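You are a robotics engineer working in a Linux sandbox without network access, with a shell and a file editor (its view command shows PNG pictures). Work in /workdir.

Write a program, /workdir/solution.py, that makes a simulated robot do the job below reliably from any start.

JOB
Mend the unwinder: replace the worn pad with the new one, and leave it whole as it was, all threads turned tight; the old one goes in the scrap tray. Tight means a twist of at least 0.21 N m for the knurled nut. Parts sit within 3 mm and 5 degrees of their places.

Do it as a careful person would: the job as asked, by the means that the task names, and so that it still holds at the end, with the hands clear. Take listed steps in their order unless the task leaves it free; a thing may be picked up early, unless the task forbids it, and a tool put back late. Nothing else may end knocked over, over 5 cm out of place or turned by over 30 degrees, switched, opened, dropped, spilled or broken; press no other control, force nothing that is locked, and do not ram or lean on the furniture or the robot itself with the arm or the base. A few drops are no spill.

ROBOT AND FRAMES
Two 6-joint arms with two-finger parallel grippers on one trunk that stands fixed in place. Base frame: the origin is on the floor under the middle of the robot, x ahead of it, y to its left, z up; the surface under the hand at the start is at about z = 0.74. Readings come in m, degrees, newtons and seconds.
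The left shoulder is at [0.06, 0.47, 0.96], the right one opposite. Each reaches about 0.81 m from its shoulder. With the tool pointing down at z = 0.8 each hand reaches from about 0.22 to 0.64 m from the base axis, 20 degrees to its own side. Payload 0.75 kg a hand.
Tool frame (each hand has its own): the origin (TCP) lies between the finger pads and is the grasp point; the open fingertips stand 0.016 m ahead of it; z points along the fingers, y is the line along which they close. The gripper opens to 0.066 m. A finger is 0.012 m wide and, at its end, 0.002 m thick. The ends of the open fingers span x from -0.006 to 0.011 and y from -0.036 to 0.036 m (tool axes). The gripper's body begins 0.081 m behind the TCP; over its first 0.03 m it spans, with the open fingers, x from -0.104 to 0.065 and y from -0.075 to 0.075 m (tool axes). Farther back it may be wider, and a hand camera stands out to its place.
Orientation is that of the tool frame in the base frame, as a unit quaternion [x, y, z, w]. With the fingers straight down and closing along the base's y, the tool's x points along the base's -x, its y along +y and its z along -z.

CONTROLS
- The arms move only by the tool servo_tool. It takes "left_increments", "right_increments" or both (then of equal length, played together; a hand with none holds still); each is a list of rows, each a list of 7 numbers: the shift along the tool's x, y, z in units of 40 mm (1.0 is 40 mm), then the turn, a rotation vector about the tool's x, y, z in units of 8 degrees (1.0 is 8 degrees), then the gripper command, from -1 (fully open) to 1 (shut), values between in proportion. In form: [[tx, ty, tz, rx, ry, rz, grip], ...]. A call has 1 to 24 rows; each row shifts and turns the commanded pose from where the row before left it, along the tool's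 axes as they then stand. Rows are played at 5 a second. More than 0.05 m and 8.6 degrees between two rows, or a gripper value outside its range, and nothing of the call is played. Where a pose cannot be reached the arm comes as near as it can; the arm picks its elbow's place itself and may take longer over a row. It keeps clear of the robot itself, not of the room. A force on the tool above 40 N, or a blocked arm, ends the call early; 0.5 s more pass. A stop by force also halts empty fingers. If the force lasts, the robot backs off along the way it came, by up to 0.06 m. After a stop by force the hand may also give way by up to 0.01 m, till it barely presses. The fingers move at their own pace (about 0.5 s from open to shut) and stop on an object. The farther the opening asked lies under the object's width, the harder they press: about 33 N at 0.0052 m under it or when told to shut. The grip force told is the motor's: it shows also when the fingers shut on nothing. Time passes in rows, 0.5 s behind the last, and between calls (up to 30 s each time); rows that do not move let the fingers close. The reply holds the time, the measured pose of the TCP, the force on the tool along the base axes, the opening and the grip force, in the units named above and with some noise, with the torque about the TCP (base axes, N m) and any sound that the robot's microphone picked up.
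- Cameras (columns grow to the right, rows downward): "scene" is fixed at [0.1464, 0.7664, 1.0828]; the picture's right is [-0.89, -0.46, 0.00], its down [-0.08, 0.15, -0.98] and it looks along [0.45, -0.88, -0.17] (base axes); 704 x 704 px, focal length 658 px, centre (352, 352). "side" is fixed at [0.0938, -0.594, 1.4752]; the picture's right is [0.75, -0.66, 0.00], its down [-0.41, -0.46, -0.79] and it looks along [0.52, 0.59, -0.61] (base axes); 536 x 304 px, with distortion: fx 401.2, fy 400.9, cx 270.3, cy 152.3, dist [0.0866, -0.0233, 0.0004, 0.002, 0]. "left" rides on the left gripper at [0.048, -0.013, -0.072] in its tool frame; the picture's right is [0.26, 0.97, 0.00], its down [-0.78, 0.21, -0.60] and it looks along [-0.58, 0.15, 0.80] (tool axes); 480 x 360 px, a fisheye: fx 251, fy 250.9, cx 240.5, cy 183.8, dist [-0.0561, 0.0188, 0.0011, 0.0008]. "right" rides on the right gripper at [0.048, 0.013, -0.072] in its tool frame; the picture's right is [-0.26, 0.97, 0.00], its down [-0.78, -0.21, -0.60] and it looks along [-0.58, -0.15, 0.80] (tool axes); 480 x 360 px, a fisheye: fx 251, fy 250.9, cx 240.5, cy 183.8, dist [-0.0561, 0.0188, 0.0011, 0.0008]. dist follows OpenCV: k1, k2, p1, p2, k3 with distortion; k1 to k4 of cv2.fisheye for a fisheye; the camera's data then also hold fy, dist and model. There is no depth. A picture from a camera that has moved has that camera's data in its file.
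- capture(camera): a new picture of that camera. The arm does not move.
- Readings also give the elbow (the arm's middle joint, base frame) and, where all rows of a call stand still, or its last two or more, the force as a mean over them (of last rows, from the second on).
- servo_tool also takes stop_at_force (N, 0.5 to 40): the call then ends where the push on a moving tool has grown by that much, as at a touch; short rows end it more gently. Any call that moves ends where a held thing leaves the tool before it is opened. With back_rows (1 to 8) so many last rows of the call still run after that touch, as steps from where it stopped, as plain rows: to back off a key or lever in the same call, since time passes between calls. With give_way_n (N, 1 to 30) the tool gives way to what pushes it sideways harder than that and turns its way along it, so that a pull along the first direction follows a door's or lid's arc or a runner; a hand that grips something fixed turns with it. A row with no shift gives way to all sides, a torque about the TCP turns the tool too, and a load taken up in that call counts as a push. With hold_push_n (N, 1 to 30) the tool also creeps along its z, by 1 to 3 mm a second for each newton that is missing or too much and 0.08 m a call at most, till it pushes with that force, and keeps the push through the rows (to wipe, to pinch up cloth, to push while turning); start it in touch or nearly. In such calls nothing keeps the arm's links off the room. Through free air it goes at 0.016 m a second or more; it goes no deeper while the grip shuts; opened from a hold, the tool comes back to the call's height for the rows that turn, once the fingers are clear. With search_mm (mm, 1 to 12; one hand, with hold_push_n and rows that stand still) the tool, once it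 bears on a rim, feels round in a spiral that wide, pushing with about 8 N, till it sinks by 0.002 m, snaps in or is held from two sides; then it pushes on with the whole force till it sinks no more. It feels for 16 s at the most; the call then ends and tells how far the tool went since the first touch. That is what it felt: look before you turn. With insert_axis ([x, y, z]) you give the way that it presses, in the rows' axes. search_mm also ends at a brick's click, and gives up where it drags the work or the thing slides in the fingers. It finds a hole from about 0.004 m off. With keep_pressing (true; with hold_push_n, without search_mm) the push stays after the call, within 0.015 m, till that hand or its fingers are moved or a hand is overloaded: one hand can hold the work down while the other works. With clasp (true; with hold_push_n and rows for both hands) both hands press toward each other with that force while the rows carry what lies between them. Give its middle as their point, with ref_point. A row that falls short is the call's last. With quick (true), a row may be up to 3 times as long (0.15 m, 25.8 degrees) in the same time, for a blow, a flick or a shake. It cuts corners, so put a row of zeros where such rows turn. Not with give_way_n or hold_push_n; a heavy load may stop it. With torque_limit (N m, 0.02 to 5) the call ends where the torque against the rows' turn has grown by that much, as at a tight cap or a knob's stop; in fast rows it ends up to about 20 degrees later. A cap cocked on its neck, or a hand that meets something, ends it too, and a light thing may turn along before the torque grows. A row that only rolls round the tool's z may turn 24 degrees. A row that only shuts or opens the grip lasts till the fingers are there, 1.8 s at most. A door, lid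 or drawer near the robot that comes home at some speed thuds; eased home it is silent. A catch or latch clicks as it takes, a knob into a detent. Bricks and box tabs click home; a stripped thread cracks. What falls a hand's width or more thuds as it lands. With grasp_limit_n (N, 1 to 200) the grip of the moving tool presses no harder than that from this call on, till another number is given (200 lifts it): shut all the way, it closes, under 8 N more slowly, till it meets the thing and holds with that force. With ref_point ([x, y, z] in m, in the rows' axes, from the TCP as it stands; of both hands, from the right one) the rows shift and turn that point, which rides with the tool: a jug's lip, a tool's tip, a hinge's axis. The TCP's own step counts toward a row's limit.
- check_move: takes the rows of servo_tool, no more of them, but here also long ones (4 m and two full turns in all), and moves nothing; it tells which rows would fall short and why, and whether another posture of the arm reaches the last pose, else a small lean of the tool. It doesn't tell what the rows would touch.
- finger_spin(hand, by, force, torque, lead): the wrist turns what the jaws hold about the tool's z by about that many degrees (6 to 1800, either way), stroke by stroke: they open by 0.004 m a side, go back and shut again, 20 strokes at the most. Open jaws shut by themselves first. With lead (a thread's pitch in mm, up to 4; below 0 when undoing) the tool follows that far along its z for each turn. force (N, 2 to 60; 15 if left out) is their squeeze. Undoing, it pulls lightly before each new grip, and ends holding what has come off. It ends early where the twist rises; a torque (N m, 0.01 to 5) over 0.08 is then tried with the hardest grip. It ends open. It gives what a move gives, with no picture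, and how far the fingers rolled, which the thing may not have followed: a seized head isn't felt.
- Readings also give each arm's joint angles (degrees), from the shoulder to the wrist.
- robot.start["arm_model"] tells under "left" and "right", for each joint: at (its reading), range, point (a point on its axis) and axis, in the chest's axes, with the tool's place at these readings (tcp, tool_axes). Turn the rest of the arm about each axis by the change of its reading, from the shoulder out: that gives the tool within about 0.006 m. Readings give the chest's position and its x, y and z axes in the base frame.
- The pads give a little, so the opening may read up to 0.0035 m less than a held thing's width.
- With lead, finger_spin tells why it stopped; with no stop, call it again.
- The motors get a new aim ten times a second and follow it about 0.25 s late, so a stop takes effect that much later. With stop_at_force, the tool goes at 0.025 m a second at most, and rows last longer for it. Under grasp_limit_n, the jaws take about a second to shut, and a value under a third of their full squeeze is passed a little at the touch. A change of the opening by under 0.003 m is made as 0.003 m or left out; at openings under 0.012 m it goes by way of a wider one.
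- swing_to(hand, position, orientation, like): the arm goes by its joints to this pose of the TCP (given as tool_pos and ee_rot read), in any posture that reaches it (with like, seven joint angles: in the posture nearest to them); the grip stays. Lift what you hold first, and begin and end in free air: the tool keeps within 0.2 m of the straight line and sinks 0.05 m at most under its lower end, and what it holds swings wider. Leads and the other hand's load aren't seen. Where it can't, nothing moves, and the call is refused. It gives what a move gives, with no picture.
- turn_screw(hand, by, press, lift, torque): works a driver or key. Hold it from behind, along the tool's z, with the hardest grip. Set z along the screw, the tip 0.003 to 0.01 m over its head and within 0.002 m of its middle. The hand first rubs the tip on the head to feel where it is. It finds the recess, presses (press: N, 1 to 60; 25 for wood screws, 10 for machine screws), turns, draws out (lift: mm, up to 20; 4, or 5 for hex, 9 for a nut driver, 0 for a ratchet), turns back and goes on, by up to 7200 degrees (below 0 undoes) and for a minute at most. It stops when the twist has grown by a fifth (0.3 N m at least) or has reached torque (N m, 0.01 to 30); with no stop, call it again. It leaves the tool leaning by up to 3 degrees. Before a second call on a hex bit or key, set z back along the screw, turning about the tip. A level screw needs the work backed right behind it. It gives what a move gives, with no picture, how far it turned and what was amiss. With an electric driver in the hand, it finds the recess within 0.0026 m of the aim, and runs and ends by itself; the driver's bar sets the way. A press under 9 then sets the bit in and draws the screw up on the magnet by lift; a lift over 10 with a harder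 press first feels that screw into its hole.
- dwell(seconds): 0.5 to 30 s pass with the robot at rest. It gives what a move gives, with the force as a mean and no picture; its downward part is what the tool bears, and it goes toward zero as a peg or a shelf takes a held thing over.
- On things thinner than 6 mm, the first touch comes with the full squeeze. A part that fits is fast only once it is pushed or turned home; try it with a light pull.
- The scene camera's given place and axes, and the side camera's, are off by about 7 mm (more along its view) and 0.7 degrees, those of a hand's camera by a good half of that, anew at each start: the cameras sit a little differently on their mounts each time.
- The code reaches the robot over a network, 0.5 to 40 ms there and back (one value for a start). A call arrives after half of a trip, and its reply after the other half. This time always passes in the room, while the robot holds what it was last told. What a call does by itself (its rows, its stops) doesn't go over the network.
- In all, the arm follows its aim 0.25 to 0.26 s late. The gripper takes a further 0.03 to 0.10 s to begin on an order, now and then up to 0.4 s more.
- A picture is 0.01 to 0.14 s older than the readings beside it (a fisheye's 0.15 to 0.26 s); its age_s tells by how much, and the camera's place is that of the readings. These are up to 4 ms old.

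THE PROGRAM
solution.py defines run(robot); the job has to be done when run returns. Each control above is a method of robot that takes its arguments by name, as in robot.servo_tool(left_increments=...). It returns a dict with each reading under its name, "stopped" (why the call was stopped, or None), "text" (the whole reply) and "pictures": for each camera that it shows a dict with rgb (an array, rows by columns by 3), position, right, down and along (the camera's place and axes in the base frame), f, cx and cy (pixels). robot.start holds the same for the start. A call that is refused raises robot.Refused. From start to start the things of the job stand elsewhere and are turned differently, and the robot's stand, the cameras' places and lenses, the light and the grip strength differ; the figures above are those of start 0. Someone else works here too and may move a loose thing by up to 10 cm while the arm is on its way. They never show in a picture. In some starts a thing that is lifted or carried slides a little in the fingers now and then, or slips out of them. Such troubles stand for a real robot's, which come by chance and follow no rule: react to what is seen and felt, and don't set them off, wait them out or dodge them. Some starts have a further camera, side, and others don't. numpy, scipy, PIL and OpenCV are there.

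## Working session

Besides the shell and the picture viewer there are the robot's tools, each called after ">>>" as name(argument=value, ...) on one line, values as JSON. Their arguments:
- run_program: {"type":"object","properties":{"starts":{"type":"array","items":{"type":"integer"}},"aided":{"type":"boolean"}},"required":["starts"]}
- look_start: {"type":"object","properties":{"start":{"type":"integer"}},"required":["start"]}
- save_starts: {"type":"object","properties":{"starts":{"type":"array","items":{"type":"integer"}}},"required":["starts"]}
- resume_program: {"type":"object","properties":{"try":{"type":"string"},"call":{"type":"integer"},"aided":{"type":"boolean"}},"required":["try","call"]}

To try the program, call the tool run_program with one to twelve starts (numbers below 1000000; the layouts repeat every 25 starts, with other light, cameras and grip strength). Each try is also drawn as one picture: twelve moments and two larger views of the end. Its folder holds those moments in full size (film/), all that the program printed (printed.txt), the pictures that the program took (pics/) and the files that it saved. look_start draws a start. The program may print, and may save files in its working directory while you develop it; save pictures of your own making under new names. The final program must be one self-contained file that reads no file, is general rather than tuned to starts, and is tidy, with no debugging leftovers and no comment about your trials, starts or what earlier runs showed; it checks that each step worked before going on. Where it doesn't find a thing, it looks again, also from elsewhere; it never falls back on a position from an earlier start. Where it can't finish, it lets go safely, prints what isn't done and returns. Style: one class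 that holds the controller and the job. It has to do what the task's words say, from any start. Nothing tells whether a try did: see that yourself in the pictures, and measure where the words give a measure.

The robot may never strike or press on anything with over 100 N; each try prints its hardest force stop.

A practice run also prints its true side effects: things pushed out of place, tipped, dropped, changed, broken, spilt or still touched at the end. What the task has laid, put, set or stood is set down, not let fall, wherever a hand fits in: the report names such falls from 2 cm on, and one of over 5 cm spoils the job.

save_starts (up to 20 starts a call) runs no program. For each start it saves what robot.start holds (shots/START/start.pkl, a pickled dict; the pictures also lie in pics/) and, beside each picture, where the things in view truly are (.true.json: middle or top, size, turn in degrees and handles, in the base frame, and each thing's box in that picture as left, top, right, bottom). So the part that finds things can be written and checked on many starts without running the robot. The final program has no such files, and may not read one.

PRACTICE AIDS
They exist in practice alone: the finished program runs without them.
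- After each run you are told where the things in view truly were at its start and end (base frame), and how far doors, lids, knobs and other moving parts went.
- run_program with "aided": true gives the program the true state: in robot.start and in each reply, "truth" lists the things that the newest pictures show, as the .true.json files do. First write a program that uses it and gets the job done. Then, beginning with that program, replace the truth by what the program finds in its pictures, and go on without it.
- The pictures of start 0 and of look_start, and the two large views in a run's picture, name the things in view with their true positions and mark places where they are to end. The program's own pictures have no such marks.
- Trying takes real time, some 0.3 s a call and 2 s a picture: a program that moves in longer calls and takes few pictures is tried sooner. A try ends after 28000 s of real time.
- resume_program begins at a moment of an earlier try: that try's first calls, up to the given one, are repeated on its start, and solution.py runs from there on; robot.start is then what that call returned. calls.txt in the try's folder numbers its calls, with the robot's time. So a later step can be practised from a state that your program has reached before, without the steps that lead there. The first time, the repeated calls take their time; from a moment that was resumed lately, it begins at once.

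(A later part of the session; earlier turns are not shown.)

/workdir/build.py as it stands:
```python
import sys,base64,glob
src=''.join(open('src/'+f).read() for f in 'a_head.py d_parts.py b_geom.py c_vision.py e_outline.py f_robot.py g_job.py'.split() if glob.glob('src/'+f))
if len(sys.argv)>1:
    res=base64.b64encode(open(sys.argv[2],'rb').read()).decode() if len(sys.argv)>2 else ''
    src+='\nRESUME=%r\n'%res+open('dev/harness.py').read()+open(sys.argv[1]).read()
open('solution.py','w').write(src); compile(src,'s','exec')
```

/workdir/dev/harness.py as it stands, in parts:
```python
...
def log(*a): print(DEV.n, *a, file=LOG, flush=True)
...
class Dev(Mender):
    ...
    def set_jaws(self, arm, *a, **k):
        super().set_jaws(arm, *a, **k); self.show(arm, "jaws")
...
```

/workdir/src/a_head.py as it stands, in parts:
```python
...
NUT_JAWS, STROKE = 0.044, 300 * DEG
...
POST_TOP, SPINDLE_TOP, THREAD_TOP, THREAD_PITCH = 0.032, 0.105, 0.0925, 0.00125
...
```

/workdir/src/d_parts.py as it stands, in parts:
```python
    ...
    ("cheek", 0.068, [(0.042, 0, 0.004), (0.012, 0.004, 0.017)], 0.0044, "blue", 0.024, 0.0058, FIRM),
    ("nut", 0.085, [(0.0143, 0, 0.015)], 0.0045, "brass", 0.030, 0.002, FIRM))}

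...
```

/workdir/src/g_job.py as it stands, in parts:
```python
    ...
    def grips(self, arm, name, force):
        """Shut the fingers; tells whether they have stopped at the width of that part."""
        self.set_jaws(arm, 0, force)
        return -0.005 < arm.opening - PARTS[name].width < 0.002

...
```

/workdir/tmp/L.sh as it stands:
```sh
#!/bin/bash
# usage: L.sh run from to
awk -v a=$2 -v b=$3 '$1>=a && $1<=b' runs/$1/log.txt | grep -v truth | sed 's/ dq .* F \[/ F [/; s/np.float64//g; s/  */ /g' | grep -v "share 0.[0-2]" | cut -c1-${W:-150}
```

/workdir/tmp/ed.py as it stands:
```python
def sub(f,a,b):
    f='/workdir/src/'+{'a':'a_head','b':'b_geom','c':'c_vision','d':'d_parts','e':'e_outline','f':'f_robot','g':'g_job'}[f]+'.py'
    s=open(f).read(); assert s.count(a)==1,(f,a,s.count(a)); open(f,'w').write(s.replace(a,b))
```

```bash
cd /workdir && awk '$1>=30 && $1<=200' runs/027_start26/log.txt | grep -E "settle|jaws|stopped|<< grip_nut" | sed 's/  */ /g' | cut -c1-200
```

```text
34 jaws right p [461.49 -96.2 885.71] z [ 5.31 4.76 -56.85] q [43.39 38.8 65.72 -0.81 67.31 1.41] F [-10.0, -9.6, -0.1] T [0.2, -0.14, -0.04] op 0.044 0.0
36 settle True calls 1 err [0.47 1.07 0.77] [ 0.3 -0.44 -0.04]
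39 jaws right p [495.2 -66.33 870.66] z [ 0.45 0.29 -57.29] q [43.25 62.15 23.98 -0.75 92.3 1.47] F [-2.9, -3.8, 0.6] T [-0.02, 0.06, 0.01] op 0.044 0.1
48 settle False calls 6 err [-0.66 0.25 -5.58] [-0.11 0.3 -0.09]
49 jaws right p [494.24 -68.01 837.61] z [ -0.21 -0.11 -57.3 ] q [ 43.15 62.2 30.2 -0.57 86.7 151.38] F [-8.0, -7.1, 1.3] T [-0.11, 0.2, 0.01] op 0.0288 33.2
49 << grip_nut 0.085
51 jaws right p [493.83 -66.9 838.01] z [ -0.19 -0.17 -57.3 ] q [ 43.28 62.51 29.5 -0.68 87.11 -148.69] F [-15.0, -13.2, -0.3] T [0.21, -0.13, -0.04] op 0.0438 0.1
66 settle False calls 12 err [0.21 1.28 0.59] [ 0.39 -0.23 -0.08]
67 jaws right p [494.49 -66.96 844.59] z [ 0.2 0.34 -57.29] q [ 43.19 61.37 30.51 -0.52 86.62 151.4 ] F [-12.5, -12.7, 2.4] T [0.28, 0.0, -0.01] op 0.029 33.6
67 << grip_nut 0.08651929709029316
69 jaws right p [494.62 -67.02 845.42] z [ 0.07 0.3 -57.29] q [ 43.17 61.64 29.8 -0.51 87.17 -148.1 ] F [-7.5, -7.9, -0.7] T [0.04, -0.14, 0.06] op 0.044 0.1
80 settle True calls 8 err [ 0.09 0.09 -1.22] [ 0.22 -0.34 0.06]
81 jaws right p [494.3 -67.93 843.79] z [ 0.29 0.17 -57.29] q [ 43.2 61.04 31.31 -0.72 86.2 151.31] F [2.4, 0.6, 4.5] T [0.02, 0.28, 0.01] op 0.029 33.4
81 << grip_nut 0.08749346233941446
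83 jaws right p [493.57 -67.31 844.2 ] z [ 0.25 0.33 -57.29] q [ 43.25 60.84 31.63 -0.61 86. -148.27] F [-5.5, -4.7, 0.1] T [0.04, -0.16, -0.01] op 0.044 0.1
94 settle False calls 8 err [ 0.05 -0.31 5.47] [-0.09 -0.05 -0.03]
95 jaws right p [494.62 -68.6 851.89] z [ 0.05 -0.09 -57.3 ] q [ 43.14 61.51 28.83 -0.74 88.55 151.32] F [-0.3, -1.0, -4.6] T [0.2, -0.12, -0.06] op 0.044 0.1
109 settle True calls 11 err [0.12 0.81 1.18] [ 0.04 0.02 -0.2 ]
110 jaws right p [494.35 -67.1 847.81] z [ -0.09 0.12 -57.3 ] q [ 43.18 61.94 28.75 -0.49 88.15 151.52] F [-9.8, -9.1, -0.7] T [0.15, -0.25, -0.01] op 0.029 33.4
110 << grip_nut 0.08823146924313463
112 jaws right p [495.33 -65.75 851.58] z [ 0.5 0.47 -57.29] q [ 43.27 61.51 28.89 -0.68 87.78 -148.48] F [-6.1, -5.2, -3.8] T [0.12, -0.16, -0.01] op 0.044 0.1
124 settle False calls 9 err [ 0.09 -1.08 6.35] [-0.08 0.32 0.05]
125 jaws right p [494.66 -69.36 853.22] z [ -0.32 -0.08 -57.29] q [ 42.99 61.78 28.03 -0.47 89.34 151.09] F [-1.8, -1.9, -3.9] T [0.24, -0.11, 0.0] op 0.044 0.1
136 settle True calls 8 err [-0.03 0.28 0.66] [ 0.04 0.18 -0.37]
137 jaws right p [494.54 -67.33 849.22] z [ -0.16 0.2 -57.3 ] q [ 43.11 61.93 28.52 -0.38 88.41 151.48] F [14.7, 14.1, 0.4] T [-0.17, -0.01, -0.01] op 0.029 32.6
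137 << grip_nut 0.08906619048994713
139 jaws right p [496.13 -68.21 850.39] z [ 0.16 0.47 -57.29] q [ 42.96 61.41 29.32 -0.44 87.72 -148.58] F [10.9, 10.7, -1.5] T [-0.21, 0.13, 0.0] op 0.044 0.1
149 settle True calls 7 err [-0.33 -0.31 1.43] [0.16 0.1 0.11]
150 jaws right p [493.95 -68.81 848.5 ] z [ -0.16 0.2 -57.3 ] q [ 43.04 61.08 30.32 -0.37 87.45 151.09] F [17.7, 17.7, 0.8] T [-0.27, 0.1, -0.02] op 0.029 32.9
150 << grip_nut 0.0896165541291124
152 jaws right p [493.81 -68.61 854.3 ] z [ -0.03 0.32 -57.29] q [ 43.08 60.72 29.93 -0.42 88.03 -148.74] F [-5.8, -4.6, -3.5] T [0.23, -0.14, 0.0] op 0.044 0.1
162 settle False calls 7 err [-1.53 -0.58 -5.72] [-0.5 0.28 0.1 ]
163 jaws right p [494.01 -69.27 843.31] z [ -0.15 -0.47 -57.29] q [ 43.18 61.9 29.7 -0.89 87.7 151.35] F [0.9, 0.6, 2.2] T [-0.12, 0.17, -0.01] op 0.0288 32.2
163 << grip_nut 0.09124476794324676
165 jaws right p [492.28 -67.38 844.12] z [ -0.18 -0.07 -57.3 ] q [ 43.33 61.4 30.53 -0.61 87.12 -148.08] F [-6.2, -4.4, -0.3] T [0.0, -0.06, 0.01] op 0.0438 0.1
177 settle False calls 9 err [2.55 2.78 9.04] [ 0.82 -1.41 -0.02]
178 jaws right p [497.12 -65.5 859.52] z [ 1.41 0.82 -57.27] q [ 43.28 60.49 29.4 -1.01 87.39 151.44] F [-2.8, -1.8, 1.3] T [-0.01, 0.1, 0.01] op 0.0438 0.1
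186 settle False calls 5 err [-2.47 -2.8 -9.82] [-0.79 0.64 0.06]
187 jaws right p [493.11 -71.91 839.83] z [ -0.39 -0.88 -57.29] q [ 43.1 61.48 31.2 -1.04 87.08 151.19] F [14.0, 11.8, 5.7] T [-0.2, 0.15, 0.0] op 0.0265 33.3
187 << grip_nut 0.09198155085940896
189 jaws right p [491.81 -67.72 840.02] z [ -0.1 -0.49 -57.29] q [ 43.46 61.62 30.89 -0.98 86.77 -148.86] F [-2.6, -2.3, 0.3] T [-0.02, -0.04, 0.0] op 0.0557 0.1
192 jaws right p [492.73 -70.04 890.79] z [ 0.21 -0.1 -57.3 ] q [43.2 61.4 21.59 -0.89 95.88 -0.29] F [-6.4, -6.1, -3.1] T [0.17, -0.14, -0.03] op 0.0557 0.1
193 settle True calls 0 err [-0.18 -1. 1.81] [-0.28 0.35 -0.52]
197 settle True calls 2 err [ 1.03 -0.02 0.65] [-0.08 -0.14 0.09]
```

```bash
cd /workdir && for r in runs/027_* runs/026_* runs/025_* runs/021_*; do echo -n "$r: "; awk '/>> unscrew/{printf " U "; f=1} /<< unscrew/{f=0} f&&/<< height_on_spindle/{printf "%.1f ", $4*1000} f&&/passed its limit/{printf "STOP "} /<< comes_off False/{printf "STUCK "}' $r/log.txt; echo; done; grep -c "passed its limit" runs/0{19,2}*/log.txt | grep -v ":0"
```

```text
runs/027_start26:  U 84.2 86.5 87.5 88.4 88.2 88.9 89.1 89.6 91.2 92.6 92.0 
runs/027_start28:  U 83.6 85.5 86.5 87.7 88.4 89.5 90.6 91.4 91.8 STOP 90.5 STOP 91.6 92.5 
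runs/027_start30:  U 83.3 85.1 86.1 87.4 88.4 89.7 90.6 91.5 92.0 
runs/027_start32:  U 82.7 84.5 85.7 86.4 87.4 88.7 90.0 90.4 91.1 91.0 91.5 91.0 
runs/026_start60:  U 84.0 84.8 86.4 87.5 87.9 89.4 90.3 91.3 92.2 
runs/026_start61:  U 83.5 84.6 85.7 86.8 88.0 89.0 90.2 90.9 90.8 91.4 91.1 90.8 
runs/026_start62:  U 83.7 84.9 86.0 87.1 88.3 89.3 90.4 91.7 91.6 92.1 STUCK 
runs/026_start63:  U 85.5 86.4 87.7 88.2 89.4 91.0 91.9 STUCK  U 90.9 92.0 93.1 
runs/026_start64:  U 84.5 85.9 86.6 87.9 89.3 90.1 91.1 92.2 
runs/026_start65:  U 84.1 86.4 87.1 88.4 89.3 89.9 91.2 92.6 
runs/026_start66:  U 83.9 85.2 86.3 87.2 88.2 89.4 90.6 91.3 92.5 
runs/026_start67:  U 83.8 85.5 86.4 87.8 89.1 89.5 90.9 91.5 92.3 
runs/026_start70:  U 83.8 85.3 86.4 87.6 88.8 89.9 90.8 91.5 92.0 
runs/026_start71:  U 84.6 86.7 87.5 88.6 89.4 90.7 91.4 92.8 
runs/026_start76:  U 82.9 86.3 87.0 88.3 89.1 90.1 92.1 STUCK  U 90.1 92.3 93.4 
runs/026_start78:  U 84.0 85.8 86.7 87.3 89.0 89.6 90.9 91.8 91.6 91.9 
runs/025_start43:  U 83.0 85.0 85.9 86.9 87.9 89.1 90.2 91.2 92.4 
runs/025_start44:  U 84.3 85.5 86.8 87.7 88.8 89.9 90.3 91.2 92.1 
runs/025_start45:  U 83.9 85.5 86.6 87.8 88.7 89.5 91.4 91.9 
runs/025_start47:  U 82.5 84.6 85.2 86.5 87.5 88.6 89.6 90.3 90.8 91.2 90.3 90.7 
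runs/025_start48:  U 83.2 85.2 86.3 87.0 88.1 88.9 90.1 91.1 91.0 91.3 92.0 
runs/025_start49:  U 83.6 85.1 85.9 87.2 88.0 89.2 90.5 91.3 91.6 91.9 
runs/025_start51:  U 83.6 85.9 86.5 88.4 89.1 90.9 91.3 92.6 
runs/025_start52:  U 83.5 85.7 87.0 87.6 89.3 89.7 91.1 91.9 92.4 
runs/025_start53:  U 83.4 85.4 85.9 87.3 88.4 88.5 90.7 91.2 92.5 
runs/025_start54:  U 83.6 85.3 86.6 87.5 88.6 89.5 90.5 91.5 91.4 91.9 
runs/025_start56:  U 83.8 85.9 87.5 87.9 89.1 89.6 91.4 91.6 92.2 
runs/025_start59:  U 83.9 85.9 86.6 88.0 88.7 90.3 90.8 91.8 92.6 
runs/021_start11:  U 84.0 84.5 85.9 86.7 87.8 89.3 90.0 91.0 91.3 91.5 
runs/021_start12:  U 84.5 86.2 86.7 87.8 89.2 90.6 90.9 92.2 
runs/021_start13:  U 84.5 85.3 87.2 87.7 89.0 90.1 91.2 91.4 92.2 
runs/021_start14:  U 84.3 85.5 86.8 87.4 88.7 90.1 90.8 91.5 91.7 91.9 
runs/021_start15:  U 0.0 85.5 86.6 88.2 89.1 90.3 91.2 92.4 
runs/021_start16:  U 0.0 0.0 0.0 0.0 87.6 0.0 0.0 0.0 91.5 0.0 
runs/021_start17:  U 83.0 84.7 85.7 87.2 88.3 89.0 90.1 91.1 91.3 0.0 
runs/021_start20:  U 0.0 85.4 86.6 87.8 88.5 89.9 90.9 91.9 
runs/021_start21:  U 83.5 85.8 86.7 87.5 87.8 90.0 90.9 91.4 92.2 
runs/021_start22:  U 84.0 85.0 85.7 87.3 88.7 89.1 90.3 91.7 92.1  U 0.0 0.0  U 0.0 0.0  U 0.0 0.0  U 0.0 0.0 
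runs/021_start8:  U 0.0 85.1 86.4 86.9 88.0 89.1 0.0 91.1 0.0 
runs/021_start9:  U 0.0 84.6 86.4 87.0 88.0 89.4 90.0 91.1 91.2 91.6 
runs/021_start9/log.txt:1
runs/025_start49/log.txt:1
runs/027_start28/log.txt:2
```

```bash
cd /workdir && cat > tmp/gl.py <<'EOF'
import re,glob,numpy as np
np.set_printoptions(precision=2,suppress=True,linewidth=200)
rows=[]
for f in sorted(glob.glob('runs/02[5-7]_*/log.txt')):
    q=None
    for l in open(f):
        v=[np.array(x.replace(',',' ').split(),float) for x in re.findall(r'\[([-\d\s.,e+]+)\]',l)] if (' glide ' in l or ' jaws ' in l) else None
        if ' jaws ' in l and len(v)>2: q=v[2]
        if ' glide ' in l and q is not None and len(v)==6:
            dq,qe=v[3],v[4]
            if abs(dq).max()<7 and q[2]<45: rows.append(np.r_[q[2],dq,dq+qe,v[1]])
r=np.array(rows); print(len(r))
for j,n in ((1,'sh'),(2,'el'),(4,'wr')):
    print(n)
    for lo,hi in ((-8,-3),(-3,-1.5),(-1.5,-.7),(-.7,-.2),(-.2,0),(0,.2),(.2,.7),(.7,1.5),(1.5,3),(3,8)):
        m=(r[:,1+j]>lo)&(r[:,1+j]<=hi)
        if m.sum(): e=(r[m,7+j]-r[m,1+j]); print('  ',lo,hi,m.sum(),'err mean %.2f sd %.2f'%(e.mean(),e.std()))
print(np.corrcoef((r[:,7:13]-r[:,1:7]).T))
# elbow error against shoulder direction
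for s in (-1,1):
  for t in (-1,1):
    m=(np.sign(r[:,2])==s)&(np.sign(r[:,3])==t); print(s,t,m.sum(),(r[m,7:13]-r[m,1:7]).mean(0),(r[m,7:13]-r[m,1:7]).std(0),r[m,13:].mean(0),r[m,13:].std(0))
EOF
python3 tmp/gl.py
```

```text
303
sh
   -8 -3 6 err mean 0.12 sd 1.24
   -3 -1.5 14 err mean 0.01 sd 1.21
   -1.5 -0.7 38 err mean -0.07 sd 0.62
   -0.7 -0.2 71 err mean -0.08 sd 0.43
   -0.2 0 38 err mean -0.07 sd 0.34
   0 0.2 37 err mean 0.16 sd 0.50
   0.2 0.7 57 err mean 0.05 sd 0.38
   0.7 1.5 35 err mean 0.10 sd 0.39
   1.5 3 6 err mean 0.32 sd 0.42
   3 8 1 err mean -0.07 sd 0.00
el
   -8 -3 26 err mean -0.36 sd 1.58
   -3 -1.5 33 err mean -0.79 sd 1.16
   -1.5 -0.7 45 err mean -0.57 sd 1.22
   -0.7 -0.2 36 err mean -0.52 sd 1.05
   -0.2 0 7 err mean -0.76 sd 1.46
   0 0.2 9 err mean 0.38 sd 0.93
   0.2 0.7 27 err mean 0.35 sd 0.75
   0.7 1.5 51 err mean 0.48 sd 0.91
   1.5 3 36 err mean 0.66 sd 1.00
   3 8 33 err mean 0.45 sd 1.07
wr
   -8 -3 30 err mean -0.11 sd 0.59
   -3 -1.5 29 err mean -0.51 sd 0.72
   -1.5 -0.7 46 err mean -0.58 sd 0.55
   -0.7 -0.2 41 err mean -0.33 sd 0.59
   -0.2 0 12 err mean -0.08 sd 0.44
   0 0.2 15 err mean 0.09 sd 0.48
   0.2 0.7 33 err mean 0.40 sd 0.67
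   0.7 1.5 50 err mean 0.56 sd 0.75
   1.5 3 10 err mean 0.68 sd 0.62
   3 8 37 err mean 0.29 sd 1.12
[[ 1.    0.07 -0.07 -0.17  0.08  0.03]
 [ 0.07  1.   -0.51  0.05  0.41 -0.1 ]
 [-0.07 -0.51  1.   -0.05 -0.95  0.13]
 [-0.17  0.05 -0.05  1.    0.06 -0.24]
 [ 0.08  0.41 -0.95  0.06  1.   -0.15]
 [ 0.03 -0.1   0.13 -0.24 -0.15  1.  ]]
-1 -1 93 [ 0.   -0.   -0.72 -0.02  0.49  0.02] [0.08 0.69 1.39 0.16 0.89 0.23] [0.62 0.15 3.77] [1.4  1.25 5.59]
-1 1 70 [-0.   -0.16  0.59 -0.01 -0.44  0.05] [0.06 0.49 1.08 0.19 0.71 0.3 ] [-0.27 -0.03 -1.48] [1.27 1.11 5.07]
1 -1 51 [ 0.01  0.09 -0.29 -0.    0.24 -0.02] [0.09 0.43 0.93 0.19 0.64 0.19] [-0.11  0.12  0.6 ] [1.14 1.22 5.29]
1 1 84 [-0.01  0.12  0.38  0.01 -0.32 -0.03] [0.06 0.42 0.8  0.2  0.54 0.27] [-0.46 -0.12 -3.18] [1.32 1.27 4.95]
```

```bash
cd /workdir && PYTHONPATH=tmp python3 - <<'EOF'
from ed import sub
sub('g','''        for _ in range(8):
            self.set_jaws(arm, NUT_JAWS)
''','''        for slack in np.linspace(0.003, 0.014, 12):
            self.set_jaws(arm, NUT_JAWS)
''')
sub('g','''            if arm.p[2] < p[2] + 0.0035 and self.grips(arm, "nut", force):
''','''            if np.linalg.norm(arm.p - p) < slack and arm.p[2] < p[2] + 0.0035 and self.grips(arm, "nut", force):
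''')
sub('g','''        """Turn the nut up, stroke by stroke, till a whole stroke has begun at the thread's end."""
''','''        """Turn the nut up by as many strokes as its thread needs, and by more if it is not seen to have followed."""
''')
sub('g','height > THREAD_TOP - THREAD_PITCH / 2','height > THREAD_TOP - 2 * THREAD_PITCH')
EOF
awk 'length>120{print FILENAME": "FNR": "length}' src/*.py
cat > tmp/ne.py <<'EOF'
import re,glob,numpy as np
np.set_printoptions(precision=1,suppress=True,linewidth=200)
for f in sorted(glob.glob('runs/02[5-7]_*/log.txt')):
    L=open(f).read().split('\n'); name=None; out=[]
    for i,l in enumerate(L):
        if '>> move' in l: name=l.split()[3]; hand=l.split()[-3]
        if name=='nut' and '<< find_entry' in l: out.append(l.split()[-1][0])
    print(f[5:-8],hand,''.join(out))
EOF
python3 tmp/ne.py | awk '{printf "%s %s %s; ",$1,$2,$3}'; echo; W=200 tmp/L.sh 027_start28 956 1012 | grep -E "fit|settle|find_entry|press"
```

```text
025_start43 left T; 025_start44 left T; 025_start45 left T; 025_start47 left T; 025_start48 left FFT; 025_start49 left T; 025_start51 right T; 025_start52 left FT; 025_start53 left FFFT; 025_start54 left FT; 025_start56 left FFFFT; 025_start59 left T; 026_start60 left FT; 026_start61 left T; 026_start62 left T; 026_start63 left FT; 026_start64 left FT; 026_start65 left T; 026_start66 left T; 026_start67 left FT; 026_start70 left T; 026_start71 left T; 026_start76 right T; 026_start78 left FFFFFT; 027_start26 right FFFFFT; 027_start28 left FFFFT; 027_start30 left T; 027_start32 left T; 
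956 settle True calls 1 err [1.51 0.52 2.35] [ 0.03 -0.1 -0.02]
958 fit v958_0.jpg fit_part n 63 share 0.91 p [541.59 146.09 856.99] moved [-2.19 0.96 1.45] [-1.21 -0.24 -0. ]
958 fit v958_0.jpg fit_part n 63 share 0.91 p [542.26 145.75 856.4 ] moved [-1.52 0.62 4.86] [-1.48 -0.61 -0. ]
958 fit v958_0.jpg fit_part n 29 share 0.40 p [541.33 146.56 846.69] moved [-2.45 1.43 -0.85] [0.61 0.25 0. ]
958 >> find_entry left [544.36 143.2 864.17] t=1041
961 settle True calls 3 err [ 0.69 -0.16 0.62] [-0.26 -0.06 0.15]
962 press p [543.58 143.69 864.37] moved [-1.48 0.65 -3.41] lag [-1.07 0.37 -0.4 ] F [-12.3, 9.0, 1.3]
963 press p [543.68 143.7 864.28] moved [ 0.1 0.01 -0.09] lag [-0.55 0.1 2.52] F [-7.3, 4.8, 6.6]
964 press p [543.73 143.72 864.16] moved [ 0.05 0.02 -0.12] lag [-0.07 -0.18 5.42] F [-4.6, 3.2, 8.5]
965 press p [543.74 143.73 864.06] moved [ 0.01 0.01 -0.1 ] lag [ 0.39 -0.47 8.33] F [-13.5, 10.2, 11.5]
966 << find_entry False
968 settle True calls 2 err [-0.6 0.9 -0.89] [0.12 0.26 0.36]
970 fit v970_0.jpg fit_part n 62 share 0.90 p [541.29 145.67 852.54] moved [-0.29 0.11 0.24] [-0.08 0.29 0. ]
970 fit v970_0.jpg fit_part n 62 share 0.90 p [541.95 145.34 851.93] moved [ 0.37 -0.22 3.64] [-0.37 -0.1 0. ]
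970 fit v970_0.jpg fit_part n 29 share 0.40 p [540.76 146.04 842.48] moved [-0.82 0.48 -1.81] [ 0.98 0.77 -0. ]
970 >> find_entry left [544.56 143.06 863.94] t=1052
972 settle True calls 2 err [ 0.02 0.13 -0.38] [0. 0.41 0.37]
973 press p [544.95 142.81 865.56] moved [ 0.38 -0.38 -1. ] lag [ 0.78 -0.66 2.01] F [-10.7, 8.3, 2.1]
974 press p [545.03 142.74 865.56] moved [ 0.08 -0.07 -0. ] lag [ 1.29 -1.02 5.02] F [1.9, -0.9, 6.6]
975 press p [545.44 142.53 865.55] moved [ 0.41 -0.21 -0.01] lag [ 2.13 -1.53 8.01] F [-2.4, 1.2, 7.9]
976 press p [545.43 142.35 865.4 ] moved [-0.01 -0.18 -0.15] lag [ 2.56 -2.01 10.86] F [2.8, -2.3, 10.2]
977 << find_entry False
978 settle True calls 1 err [ 1. -0.49 -1.54] [ 0.04 0.04 -0.01]
980 fit v980_0.jpg fit_part n 61 share 0.88 p [542.92 144.3 852.15] moved [-0.13 0.03 0.11] [0.12 0.18 0. ]
980 fit v980_0.jpg fit_part n 61 share 0.88 p [543.61 143.96 851.53] moved [ 0.56 -0.31 3.5 ] [-0.13 -0.22 -0. ]
980 fit v980_0.jpg fit_part n 28 share 0.38 p [542.75 144.5 841.82] moved [-0.3 0.24 -2.21] [ 0.76 0.33 -0. ]
980 >> find_entry left [546.23 143.07 863.83] t=1060
982 settle True calls 2 err [-0.71 -0.12 -0.45] [ 0.2 0.21 -0.15]
983 press p [545.74 142.74 866.29] moved [ 0.22 -0.21 -0.09] lag [ 0.62 -0.49 2.92] F [-1.2, 0.0, 3.0]
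984 press p [545.73 142.84 865.6 ] moved [-0.01 0.1 -0.69] lag [ 1.04 -0.68 5.23] F [-2.4, 0.6, 3.2]
985 press p [546.04 142.77 865.52] moved [ 0.31 -0.07 -0.08] lag [ 1.78 -1.05 8.16] F [-12.3, 8.2, 7.4]
986 press p [546.49 142.42 865.3 ] moved [ 0.45 -0.35 -0.22] lag [ 2.68 -1.71 10.94] F [-9.3, 5.8, 11.2]
987 << find_entry False
988 settle True calls 1 err [ 0.98 -0.67 -1.62] [0.05 0.01 0.02]
990 fit v990_0.jpg fit_part n 63 share 0.91 p [543.14 144.05 851.4 ] moved [ 0.07 -0. -0.05] [ 0.05 -0.04 -0. ]
990 fit v990_0.jpg fit_part n 62 share 0.90 p [543.84 143.72 850.78] moved [ 0.77 -0.34 3.33] [-0.17 -0.46 -0. ]
990 fit v990_0.jpg fit_part n 26 share 0.37 p [542.13 144.21 842.33] moved [-0.95 0.15 -1.12] [-0.14 0.31 0. ]
990 >> find_entry left [545.38 144.48 863.88] t=1068
993 settle True calls 3 err [-0.1 -0.21 0.4 ] [0.08 0.29 0.04]
994 press p [545.24 144.1 865.49] moved [-0.04 -0.17 -1.79] lag [ 0.37 -0.45 1.22] F [5.2, -2.6, 6.8]
995 press p [545.21 144.21 865.47] moved [-0.03 0.12 -0.02] lag [ 0.76 -0.62 4.21] F [-7.3, 4.5, 5.5]
996 press p [545.36 144.18 865.37] moved [ 0.16 -0.04 -0.1 ] lag [ 1.34 -0.95 7.12] F [-10.6, 6.9, 9.4]
997 press p [545.94 144. 865.28] moved [ 0.58 -0.18 -0.09] lag [ 2.37 -1.43 10.04] F [-6.4, 4.8, 14.4]
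998 << find_entry False
1000 settle True calls 2 err [-0.57 -0.06 1.12] [ 0.03 0.12 -0.16]
1002 fit v1002_0.jpg fit_part n 61 share 0.88 p [541.38 144.62 854.25] moved [-0.11 -0.05 0.05] [-0.27 0.04 0. ]
1002 fit v1002_0.jpg fit_part n 62 share 0.90 p [542.03 144.32 853.68] moved [ 0.53 -0.35 3.49] [-0.39 -0.32 0. ]
1002 fit v1002_0.jpg fit_part n 26 share 0.36 p [541.09 144.83 844.06] moved [-0.4 0.15 -2.14] [ 0.5 0.47 -0. ]
1002 >> find_entry left [543.35 144.7 864.37] t=1077
1003 settle True calls 1 err [-0.29 -0.39 0.52] [-0.32 -0.12 0.14]
1004 press p [543. 144.28 867.58] moved [-0.07 -0.02 -0.31] lag [ 0.34 -0.3 2.71] F [-0.2, -0.2, 2.1]
1005 press p [542.1 144.97 864.77] moved [-0.9 0.69 -2.81] lag [-0.14 0.11 2.91] F [-12.0, 7.3, -0.2]
1006 press p [542.13 144.55 862.48] moved [ 0.03 -0.42 -2.3 ] lag [ 0.32 -0.61 3.63] F [5.5, -3.2, 3.0]
1007 press p [541.85 144.75 861.76] moved [-0.27 0.19 -0.72] lag [ 0.49 -0.72 5.92] F [-5.8, 2.9, 0.7]
1007 << find_entry True
1008 press p [541.85 144.42 858.88] moved [-0. -0.33 -2.88] lag [-0. -0.33 2.75] F [2.1, -2.0, 2.1]
1009 press p [542.1 144.51 854.07] moved [ 0.25 0.09 -4.82] lag [ 0.25 -0.23 3.57] F [-2.5, 1.4, 2.7]
1010 press p [542.31 144.4 853.88] moved [ 0.21 -0.11 -0.19] lag [ 0.46 -0.34 9.01] F [2.5, -2.3, 12.6]
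```

```bash
cd /workdir && python3 - <<'EOF'
import cv2,numpy as np,glob
ims=[]
for f in ('runs/027_start28/v958_0.jpg',):
    im=cv2.imread(f); ims.append(im)
print(sorted(glob.glob('runs/027_start28/pics/*'))[-30:])
cv2.imwrite('tmp/a.png',ims[0])
EOF
for r in runs/02[5-7]_*; do awk '/>> move/{n=$4; k++} n=="nut"&&/>> check_load/{f=1} f&&/fit_part/{ if(!(k in s)){s[k]=1; sub(/.*moved/,""); printf "%s ", $0}; f=0}' $r/log.txt; echo; done
```

```text
['runs/027_start28/pics/870_left.json', 'runs/027_start28/pics/870_left.png', 'runs/027_start28/pics/876_left.json', 'runs/027_start28/pics/876_left.png', 'runs/027_start28/pics/879_left.json', 'runs/027_start28/pics/879_left.png', 'runs/027_start28/pics/893_left.json', 'runs/027_start28/pics/893_left.png', 'runs/027_start28/pics/910_left.json', 'runs/027_start28/pics/910_left.png', 'runs/027_start28/pics/916_left.json', 'runs/027_start28/pics/916_left.png', 'runs/027_start28/pics/919_left.json', 'runs/027_start28/pics/919_left.png', 'runs/027_start28/pics/934_left.json', 'runs/027_start28/pics/934_left.png', 'runs/027_start28/pics/937_left.json', 'runs/027_start28/pics/937_left.png', 'runs/027_start28/pics/942_left.json', 'runs/027_start28/pics/942_left.png', 'runs/027_start28/pics/945_left.json', 'runs/027_start28/pics/945_left.png', 'runs/027_start28/pics/957_left.json', 'runs/027_start28/pics/957_left.png', 'runs/027_start28/pics/973_left.json', 'runs/027_start28/pics/973_left.png', 'runs/027_start28/pics/979_left.json', 'runs/027_start28/pics/979_left.png', 'runs/027_start28/pics/982_left.json', 'runs/027_start28/pics/982_left.png']
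 [-1.49  1.1   2.4 ] [-0.99 -0.85 -0.01]  [-0.64  0.25  0.6 ] [-0.87 -1.67  0.02] 
 [-0.67  0.38  2.47] [-1.79 -1.13 -0.01]  [-1.33  0.47  1.08] [-1.43 -0.58  0.01] 
 [-0.87  0.94 -1.01] [0.53 0.4  0.  ]  [-1.5   0.82  1.49] [-1.59 -0.12  0.01] 
 [-1.65  1.39  2.75] [-0.72 -0.54 -0.  ]  [-1.66  0.46  1.99] [-1.25 -1.2   0.01] 
 [-0.62 -0.01  1.48] [-0.91 -1.    0.01]  [-1.29  0.56  1.82] [-1.19 -0.68 -0.  ] 
 [-0.82  0.36  2.02] [-1.12 -0.41 -0.01]  [ 0.52 -0.55  0.62] [-0.22 -0.87  0.  ] 
 [0.88 1.36 0.17] [-0.05 -0.47 -0.  ]  [-1.54 -1.19  1.6 ] [ 0.6  -1.11  0.01] 
 [-0.89  0.77  1.31] [-0.33 -0.38  0.  ]  [-0.81  0.25  1.08] [-0.5 -0.3 -0. ] 
 [-0.7   0.36  1.52] [-1.06 -0.72 -0.01]  [-1.18  0.54  2.17] [-0.53 -0.8   0.  ] 
 [-0.65 -0.05  1.9 ] [-1.59 -0.65 -0.01]  [-1.34  0.49  1.79] [-0.98 -0.43  0.  ] 
 [-1.92  1.4   3.28] [-0.62 -0.15 -0.  ]  [-1.09  0.21  2.79] [-1.02 -1.08 -0.  ] 
 [-2.27  1.05  2.67] [-0.68 -0.7  -0.  ]  [-1.    0.41  1.85] [-1.52 -0.31  0.01] 
 [-0.9   0.73  2.61] [-1.5  -0.87 -0.01]  [-1.42  0.85  1.58] [-1.33 -0.56  0.01] 
 [-1.95  1.    2.44] [-0.83  0.21 -0.01]  [-0.09  0.02  1.99] [-1.44 -0.63 -0.01] 
 [-0.87  0.64  1.33] [-1.38 -0.56 -0.02]  [-1.13  0.41  1.77] [-1.32 -0.62 -0.01] 
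 [-1.22  0.51  2.61] [-0.86 -1.34 -0.  ]  [-1.74  1.14  2.21] [-0.6  -0.89 -0.  ] 
 [-1.98  1.47  2.17] [-0.68 -1.12 -0.01]  [-0.49  0.13  1.11] [-0.74 -1.03  0.  ] 
 [-2.04  1.52  3.23] [-0.36 -0.95  0.01]  [-2.59  1.4  -1.44] [0.54 1.24 0.  ] 
 [-1.86  1.46  2.57] [-1.05 -0.45 -0.01]  [-0.09 -0.15  1.1 ] [-0.78 -0.25 -0.  ] 
 [-0.36  0.16  1.31] [-1.09 -0.75 -0.01]  [-1.18  0.95  2.17] [-1.26 -0.52  0.01] 
 [-1.55  1.    2.6 ] [-0.92 -0.33 -0.01]  [-0.98  0.41  1.64] [-1.08 -0.47 -0.  ] 
 [-1.58  0.53  2.75] [-1.34 -1.25 -0.01]  [-2.33  0.57  1.77] [-1.25 -0.21  0.01] 
 [-0.18 -0.61  1.24] [-0.26 -0.33 -0.01]  [-1.02 -0.88  1.51] [ 0.16 -1.01  0.  ] 
 [-2.05  1.15  3.39] [-2.05 -0.99 -0.01]  [-2.35  0.6   1.87] [-2.01 -1.11 -0.01] 
 [-0.61 -0.79  2.41] [ 1.26 -0.66  0.01]  [-1.43 -1.2   1.48] [ 0.26 -0.69 -0.  ] 
 [-1.38  0.81  2.1 ] [-1.49 -1.35 -0.01]  [-2.19  0.96  1.45] [-1.21 -0.24 -0.  ] 
 [-1.79  1.06  2.67] [-1.25 -0.66 -0.01]  [-0.97  0.27  2.72] [-1.17 -1.72 -0.  ] 
 [-1.05  0.29  1.89] [-1.44 -1.14 -0.  ]  [-1.03  0.45  1.61] [-0.74 -1.04  0.  ] 
```

View /workdir/tmp/a.png

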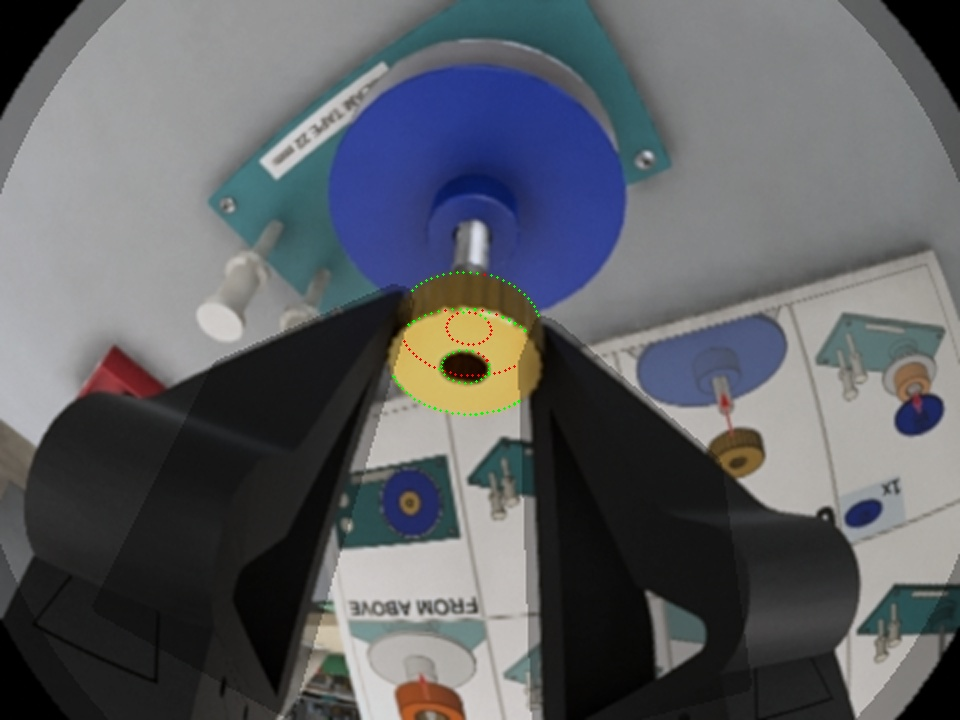

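```bash
cd /workdir && cat > tmp/nr.py <<'EOF'
import re,glob,numpy as np
np.set_printoptions(precision=1,suppress=True,linewidth=200)
A=[]
for f in sorted(glob.glob('runs/02[56]_*/log.txt')):
    L=open(f).read().split('\n'); on=False; k=0; out=[]
    for l in L:
        if '>> unscrew' in l: on=True
        if '<< unscrew' in l: break
        if on and 'fit_part' in l:
            v=[np.array(x.split(),float) for x in re.findall(r'\[([-\d\s.e+]+)\]',l)]
            if k<7: out.append(v[0][2]-740-85-1.04*k)
            k+=1
    A.append(out)
A=np.array(A); print(A.mean(0),A.std(0))
# contact height in failed entries, and offset of the hand from its aim once the nut is on
for f in sorted(glob.glob('runs/02[5-7]_*/log.txt')):
    L=open(f).read().split('\n'); name=None; first=None; zs=[]
    for i,l in enumerate(L):
        if '>> move' in l: name=l.split()[3]; hand=l.split()[-3]
        if name!='nut': continue
        g=lambda l:[np.array(x.replace(',',' ').split(),float) for x in re.findall(r'\[([-\d\s.,e+]+)\]',l)]
        if '>> find_entry' in l:
            aim=g(l)[0]; first=aim if first is None else first
        if '<< find_entry False' in l: zs.append([g(x)[0][2] for x in L[i-3:i] if 'press' in x][-1]-aim[2])
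        if '<< find_entry True' in l:
            ps=np.array([g(x)[0] for x in L[i-1:i+4] if 'press' in x]); d=ps.mean(0)-first
            h=first[:2]-[60,470 if hand=='left' else -470]; h/=np.linalg.norm(h)
            print(f[5:-8],'along %.1f across %.1f'%(d[:2]@h,np.cross(np.r_[h,0],d)[2]),np.array(zs))
EOF
python3 tmp/nr.py
```

```text
[4.1 3.2 3.5 3.4 3.3 3.5 3.6] [0.7 0.7 0.5 0.7 0.7 0.6 0.6]
025_start43 along -0.9 across 0.5 []
025_start44 along -2.1 across -0.1 []
025_start45 along -0.9 across 0.2 []
025_start47 along -1.9 across 0.0 []
025_start48 along -1.9 across 0.2 [1.1 0.8]
025_start49 along -0.9 across 0.2 []
025_start51 along -2.2 across 1.3 []
025_start52 along -0.9 across 0.7 [-0.2]
025_start53 along -2.1 across 0.5 [1.4 1.1 1.1]
025_start54 along -1.2 across 0.3 [0.4]
025_start56 along -2.3 across -0.5 [1.4 1.4 1.6 1.3]
025_start59 along -1.5 across 0.0 []
026_start60 along -1.2 across -0.2 [1.7]
026_start61 along -0.8 across -0.1 []
026_start62 along -1.1 across 0.4 []
026_start63 along -1.6 across -0.3 [0.1]
026_start64 along -0.9 across 0.5 [0.6]
026_start65 along -0.3 across 0.1 []
026_start66 along -0.7 across -0.3 []
026_start67 along -1.6 across 0.0 [1.8]
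026_start70 along -0.8 across 0.3 []
026_start71 along -1.3 across -0.3 []
026_start76 along -1.3 across 0.9 []
026_start78 along -2.2 across -0.9 [2.6 2.4 2.6 2.9 3.1]
027_start26 along -2.1 across 0.9 [2.  3.1 3.1 2.7 2.8]
027_start28 along -2.7 across -0.2 [-0.1  1.5  1.5  1.4]
027_start30 along -0.8 across -0.5 []
027_start32 along -0.6 across 0.6 []
```

```bash
cd /workdir && cat tmp/bench.py; python3 build.py; time python3 tmp/bench.py '027_*' nut | tail -12; sed -i 's/(0.0143, 0, 0.015)/(0.0147, 0, 0.015)/' src/d_parts.py; python3 build.py;  python3 tmp/bench.py '027_*' nut | tail -12
```

```text
import sys,re; sys.path.insert(0,'/workdir/tmp')
exec(open('/workdir/tmp/off.py').read())
from lay import LAY
from multiprocessing import Pool
def cases(run):
    s=int(run.split('start')[-1]); V=load_views(run); ly={'new pad':np.r_[LAY[s%25]['new pad']['centre'][:2],BENCH]}; last=None; cur=None; out=[]; done=set()
    for l in open(run+'/log.txt'):
        n=int(l.split()[0])
        for k in sorted(V):
            if k<n and k not in done:
                done.add(k)
                if k>33:
                    for name,p in ly.items(): out.append((V[k],name,p.copy()))
        m=re.search(r'fit_part n \d+ share (\S+) p \[(.*?)\]',l)
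        if m and float(m[1])>0.6:
            last=np.array(m[2].split(),float)/1e3
            if cur=='new pad' and 'new pad' in ly and last[2]<0.745: ly[cur]=last
        m=re.search(r'>> (move|pick_up \w+) (worn pad|new pad|plate|reel|cheek|nut)',l)
        if m: cur=m[2]
        if '<< park True' in l: ly[cur]=last
        if '>> close_on' in l: ly.pop(cur,None)
    return out
def visible(v,name,p):
    px=project(v,p+circle(PARTS[name].body[0][0],0.01,24)[0])
    return (sample(v.blind,px,1.0)<0.5).mean()>0.9 and unit(v.p-p)[2]>0.5 and np.linalg.norm(v.p-p)<0.33
def job(run):
    res=[]
    for v,name,p in cases(run):
        if len(sys.argv)>2 and name not in sys.argv[2].split(','): continue
        vis=visible(v,name,p)
        f=spot_part(v,name,np.r_[p[:2]+[0.05,-0.03],BENCH],0.2,rise=0.002)
        res.append((name,vis,'none' if not f else 'hit' if apart(f.p,p)<0.016 else 'FALSE',run,v.d['n'],None if not f else f.p*1e3,None if not f else f.share,np.linalg.norm(v.p-p)))
    return res
if __name__=='__main__':
    R=sum(Pool(6).map(job,sorted(glob.glob('/workdir/runs/'+sys.argv[1]))),[])
    from collections import Counter
    for k,c in sorted(Counter(r[:3] for r in R).items()): print(k,c)
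    for r in R:
        if r[2]=='FALSE' or (r[1] and r[2]=='none'): print(r[0],r[2],r[3][-11:],r[4],r[5],r[6],'%.2f'%r[7])
nut FALSE 027_start30 413 [386.25  49.74 737.83] 0.8493150684931506 0.21
nut FALSE 027_start30 453 [405.29  63.57 739.09] 0.8125 0.19
nut FALSE 027_start30 462 [399.98  70.75 737.31] 0.8333333333333334 0.27
nut FALSE 027_start30 476 [395.55  65.86 736.52] 0.8333333333333334 0.32
nut FALSE 027_start30 483 [395.41  65.35 737.23] 0.7708333333333334 0.32
nut FALSE 027_start30 486 [400.25  70.58 737.65] 0.8229166666666666 0.27
nut FALSE 027_start30 562 [386.96  49.3  737.36] 0.8205128205128205 0.22
nut FALSE 027_start30 618 [399.44  55.27 737.58] 0.8541666666666666 0.25
nut FALSE 027_start30 642 [386.84  49.81 737.17] 0.7708333333333334 0.22
nut FALSE 027_start30 666 [385.7   49.95 739.88] 0.9142857142857143 0.19
nut FALSE 027_start32 319 [408.53 276.45 737.67] 0.8020833333333334 0.15
nut FALSE 027_start32 706 [408.38 276.89 737.41] 0.75 0.16
nut none 027_start30 366 None None 0.25
nut FALSE 027_start30 407 [386.99  48.82 735.73] 0.7708333333333334 0.23
nut FALSE 027_start30 413 [385.72  49.49 737.79] 0.8309859154929577 0.21
nut FALSE 027_start30 453 [407.5   63.95 737.39] 0.8020833333333334 0.19
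nut FALSE 027_start30 462 [401.08  71.9  736.38] 0.8125 0.27
nut FALSE 027_start30 476 [396.02  65.49 736.47] 0.71875 0.32
nut FALSE 027_start30 486 [401.45  71.92 736.63] 0.8333333333333334 0.27
nut FALSE 027_start30 562 [386.55  48.76 736.83] 0.8026315789473685 0.22
nut FALSE 027_start30 618 [400.32  54.79 736.49] 0.8125 0.25
nut FALSE 027_start30 642 [386.6   48.78 736.08] 0.8229166666666666 0.22
nut FALSE 027_start30 666 [385.23  49.64 739.55] 0.9411764705882353 0.19
nut FALSE 027_start32 706 [406.22 278.83 741.48] 0.7083333333333334 0.16
real	0m23.977s
user	0m44.030s
sys	0m2.563s
```

```bash
cd /workdir && cat tmp/off.py | head -20; for r in 0.0143 0.0147; do sed -i -E "s/\(0.014[37], 0, 0.015\)/($r, 0, 0.015)/" src/d_parts.py; python3 build.py; echo R $r; python3 tmp/bench.py '02[67]_*' nut > tmp/b_$r.txt; grep "^(" tmp/b_$r.txt; done; grep -E "<< free_spot|>> move" runs/027_start30/log.txt | head -12; grep FALSE tmp/b_0.0147.txt | grep -v "^(" | awk '{print $3}' | uniq -c
```

```text
import glob,pickle,json,time,os
exec(''.join(open('/workdir/src/'+f).read() for f in ('a_head.py','d_parts.py','b_geom.py','c_vision.py','e_outline.py')))
np.set_printoptions(precision=2,suppress=True,linewidth=200)
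def load_pic(f):
    j=json.load(open(f[:-4]+'.json')); j['rgb']=cv2.imread(f)[...,::-1]; return j
def load_views(run):
    V=pickle.load(open(run+'/views.pkl','rb')); F=[f for f in sorted(glob.glob(run+'/pics/*.png'),key=lambda f:int(os.path.basename(f).split('_')[0])) if f.endswith(('left.png','right.png')) and not os.path.basename(f).startswith('000_')]
    out={}
    for d,f in zip(V,F[len(F)-len(V):]):
        pic=load_pic(f); v=make_view(pic); v.p,v.R=d['p'],d['R']; v.d=d; v.rgb=pic['rgb']; v.file=f
        for side in(-1,1): blind_to(v,d['tool'][0]+((FINGER_HULL+[0,d['opening']/2,0])*[1,side,1])@d['tool'][1].T)
        out[d['n']]=v
    return out
def truth(v,name):
    t=[t for t in v.d['truth'] or [] if t['name']==name]; return t[0] if t else None
def draw(v,items,scale=2):
    im=cv2.resize(np.ascontiguousarray(v.rgb[...,::-1]),None,fx=scale,fy=scale,interpolation=cv2.INTER_CUBIC)
    for ol,p,R in items:
        _,px,nr,ins=trace(v,ol,p,R)
        if not len(px): continue
R 0.0143
('nut', np.False_, 'FALSE') 48
('nut', np.False_, 'hit') 71
('nut', np.False_, 'none') 395
('nut', np.True_, 'FALSE') 21
('nut', np.True_, 'hit') 163
('nut', np.True_, 'none') 5
R 0.0147
('nut', np.False_, 'FALSE') 41
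('nut', np.False_, 'hit') 71
('nut', np.False_, 'none') 403
('nut', np.True_, 'FALSE') 20
('nut', np.True_, 'hit') 163
('nut', np.True_, 'none') 5
117 >> move nut left g t=155
151 << free_spot [370. 150. 740.]
169 >> move cheek left g t=203
218 << free_spot [430. 340. 740.]
238 >> move reel left g t=269
292 << free_spot [390.  60. 740.]
308 >> move plate left g t=337
363 << free_spot [290. 110. 740.]
382 >> move worn pad right g t=408
436 << free_spot [310. -10. 740.]
516 >> move new pad left g t=555
587 >> move plate left g t=633
      5 026_start60
      9 026_start61
      3 026_start62
      3 026_start63
      2 026_start65
      5 026_start67
      4 026_start70
      1 026_start71
      2 026_start78
      1 027_start26
     13 027_start28
     12 027_start30
      1 027_start32
```

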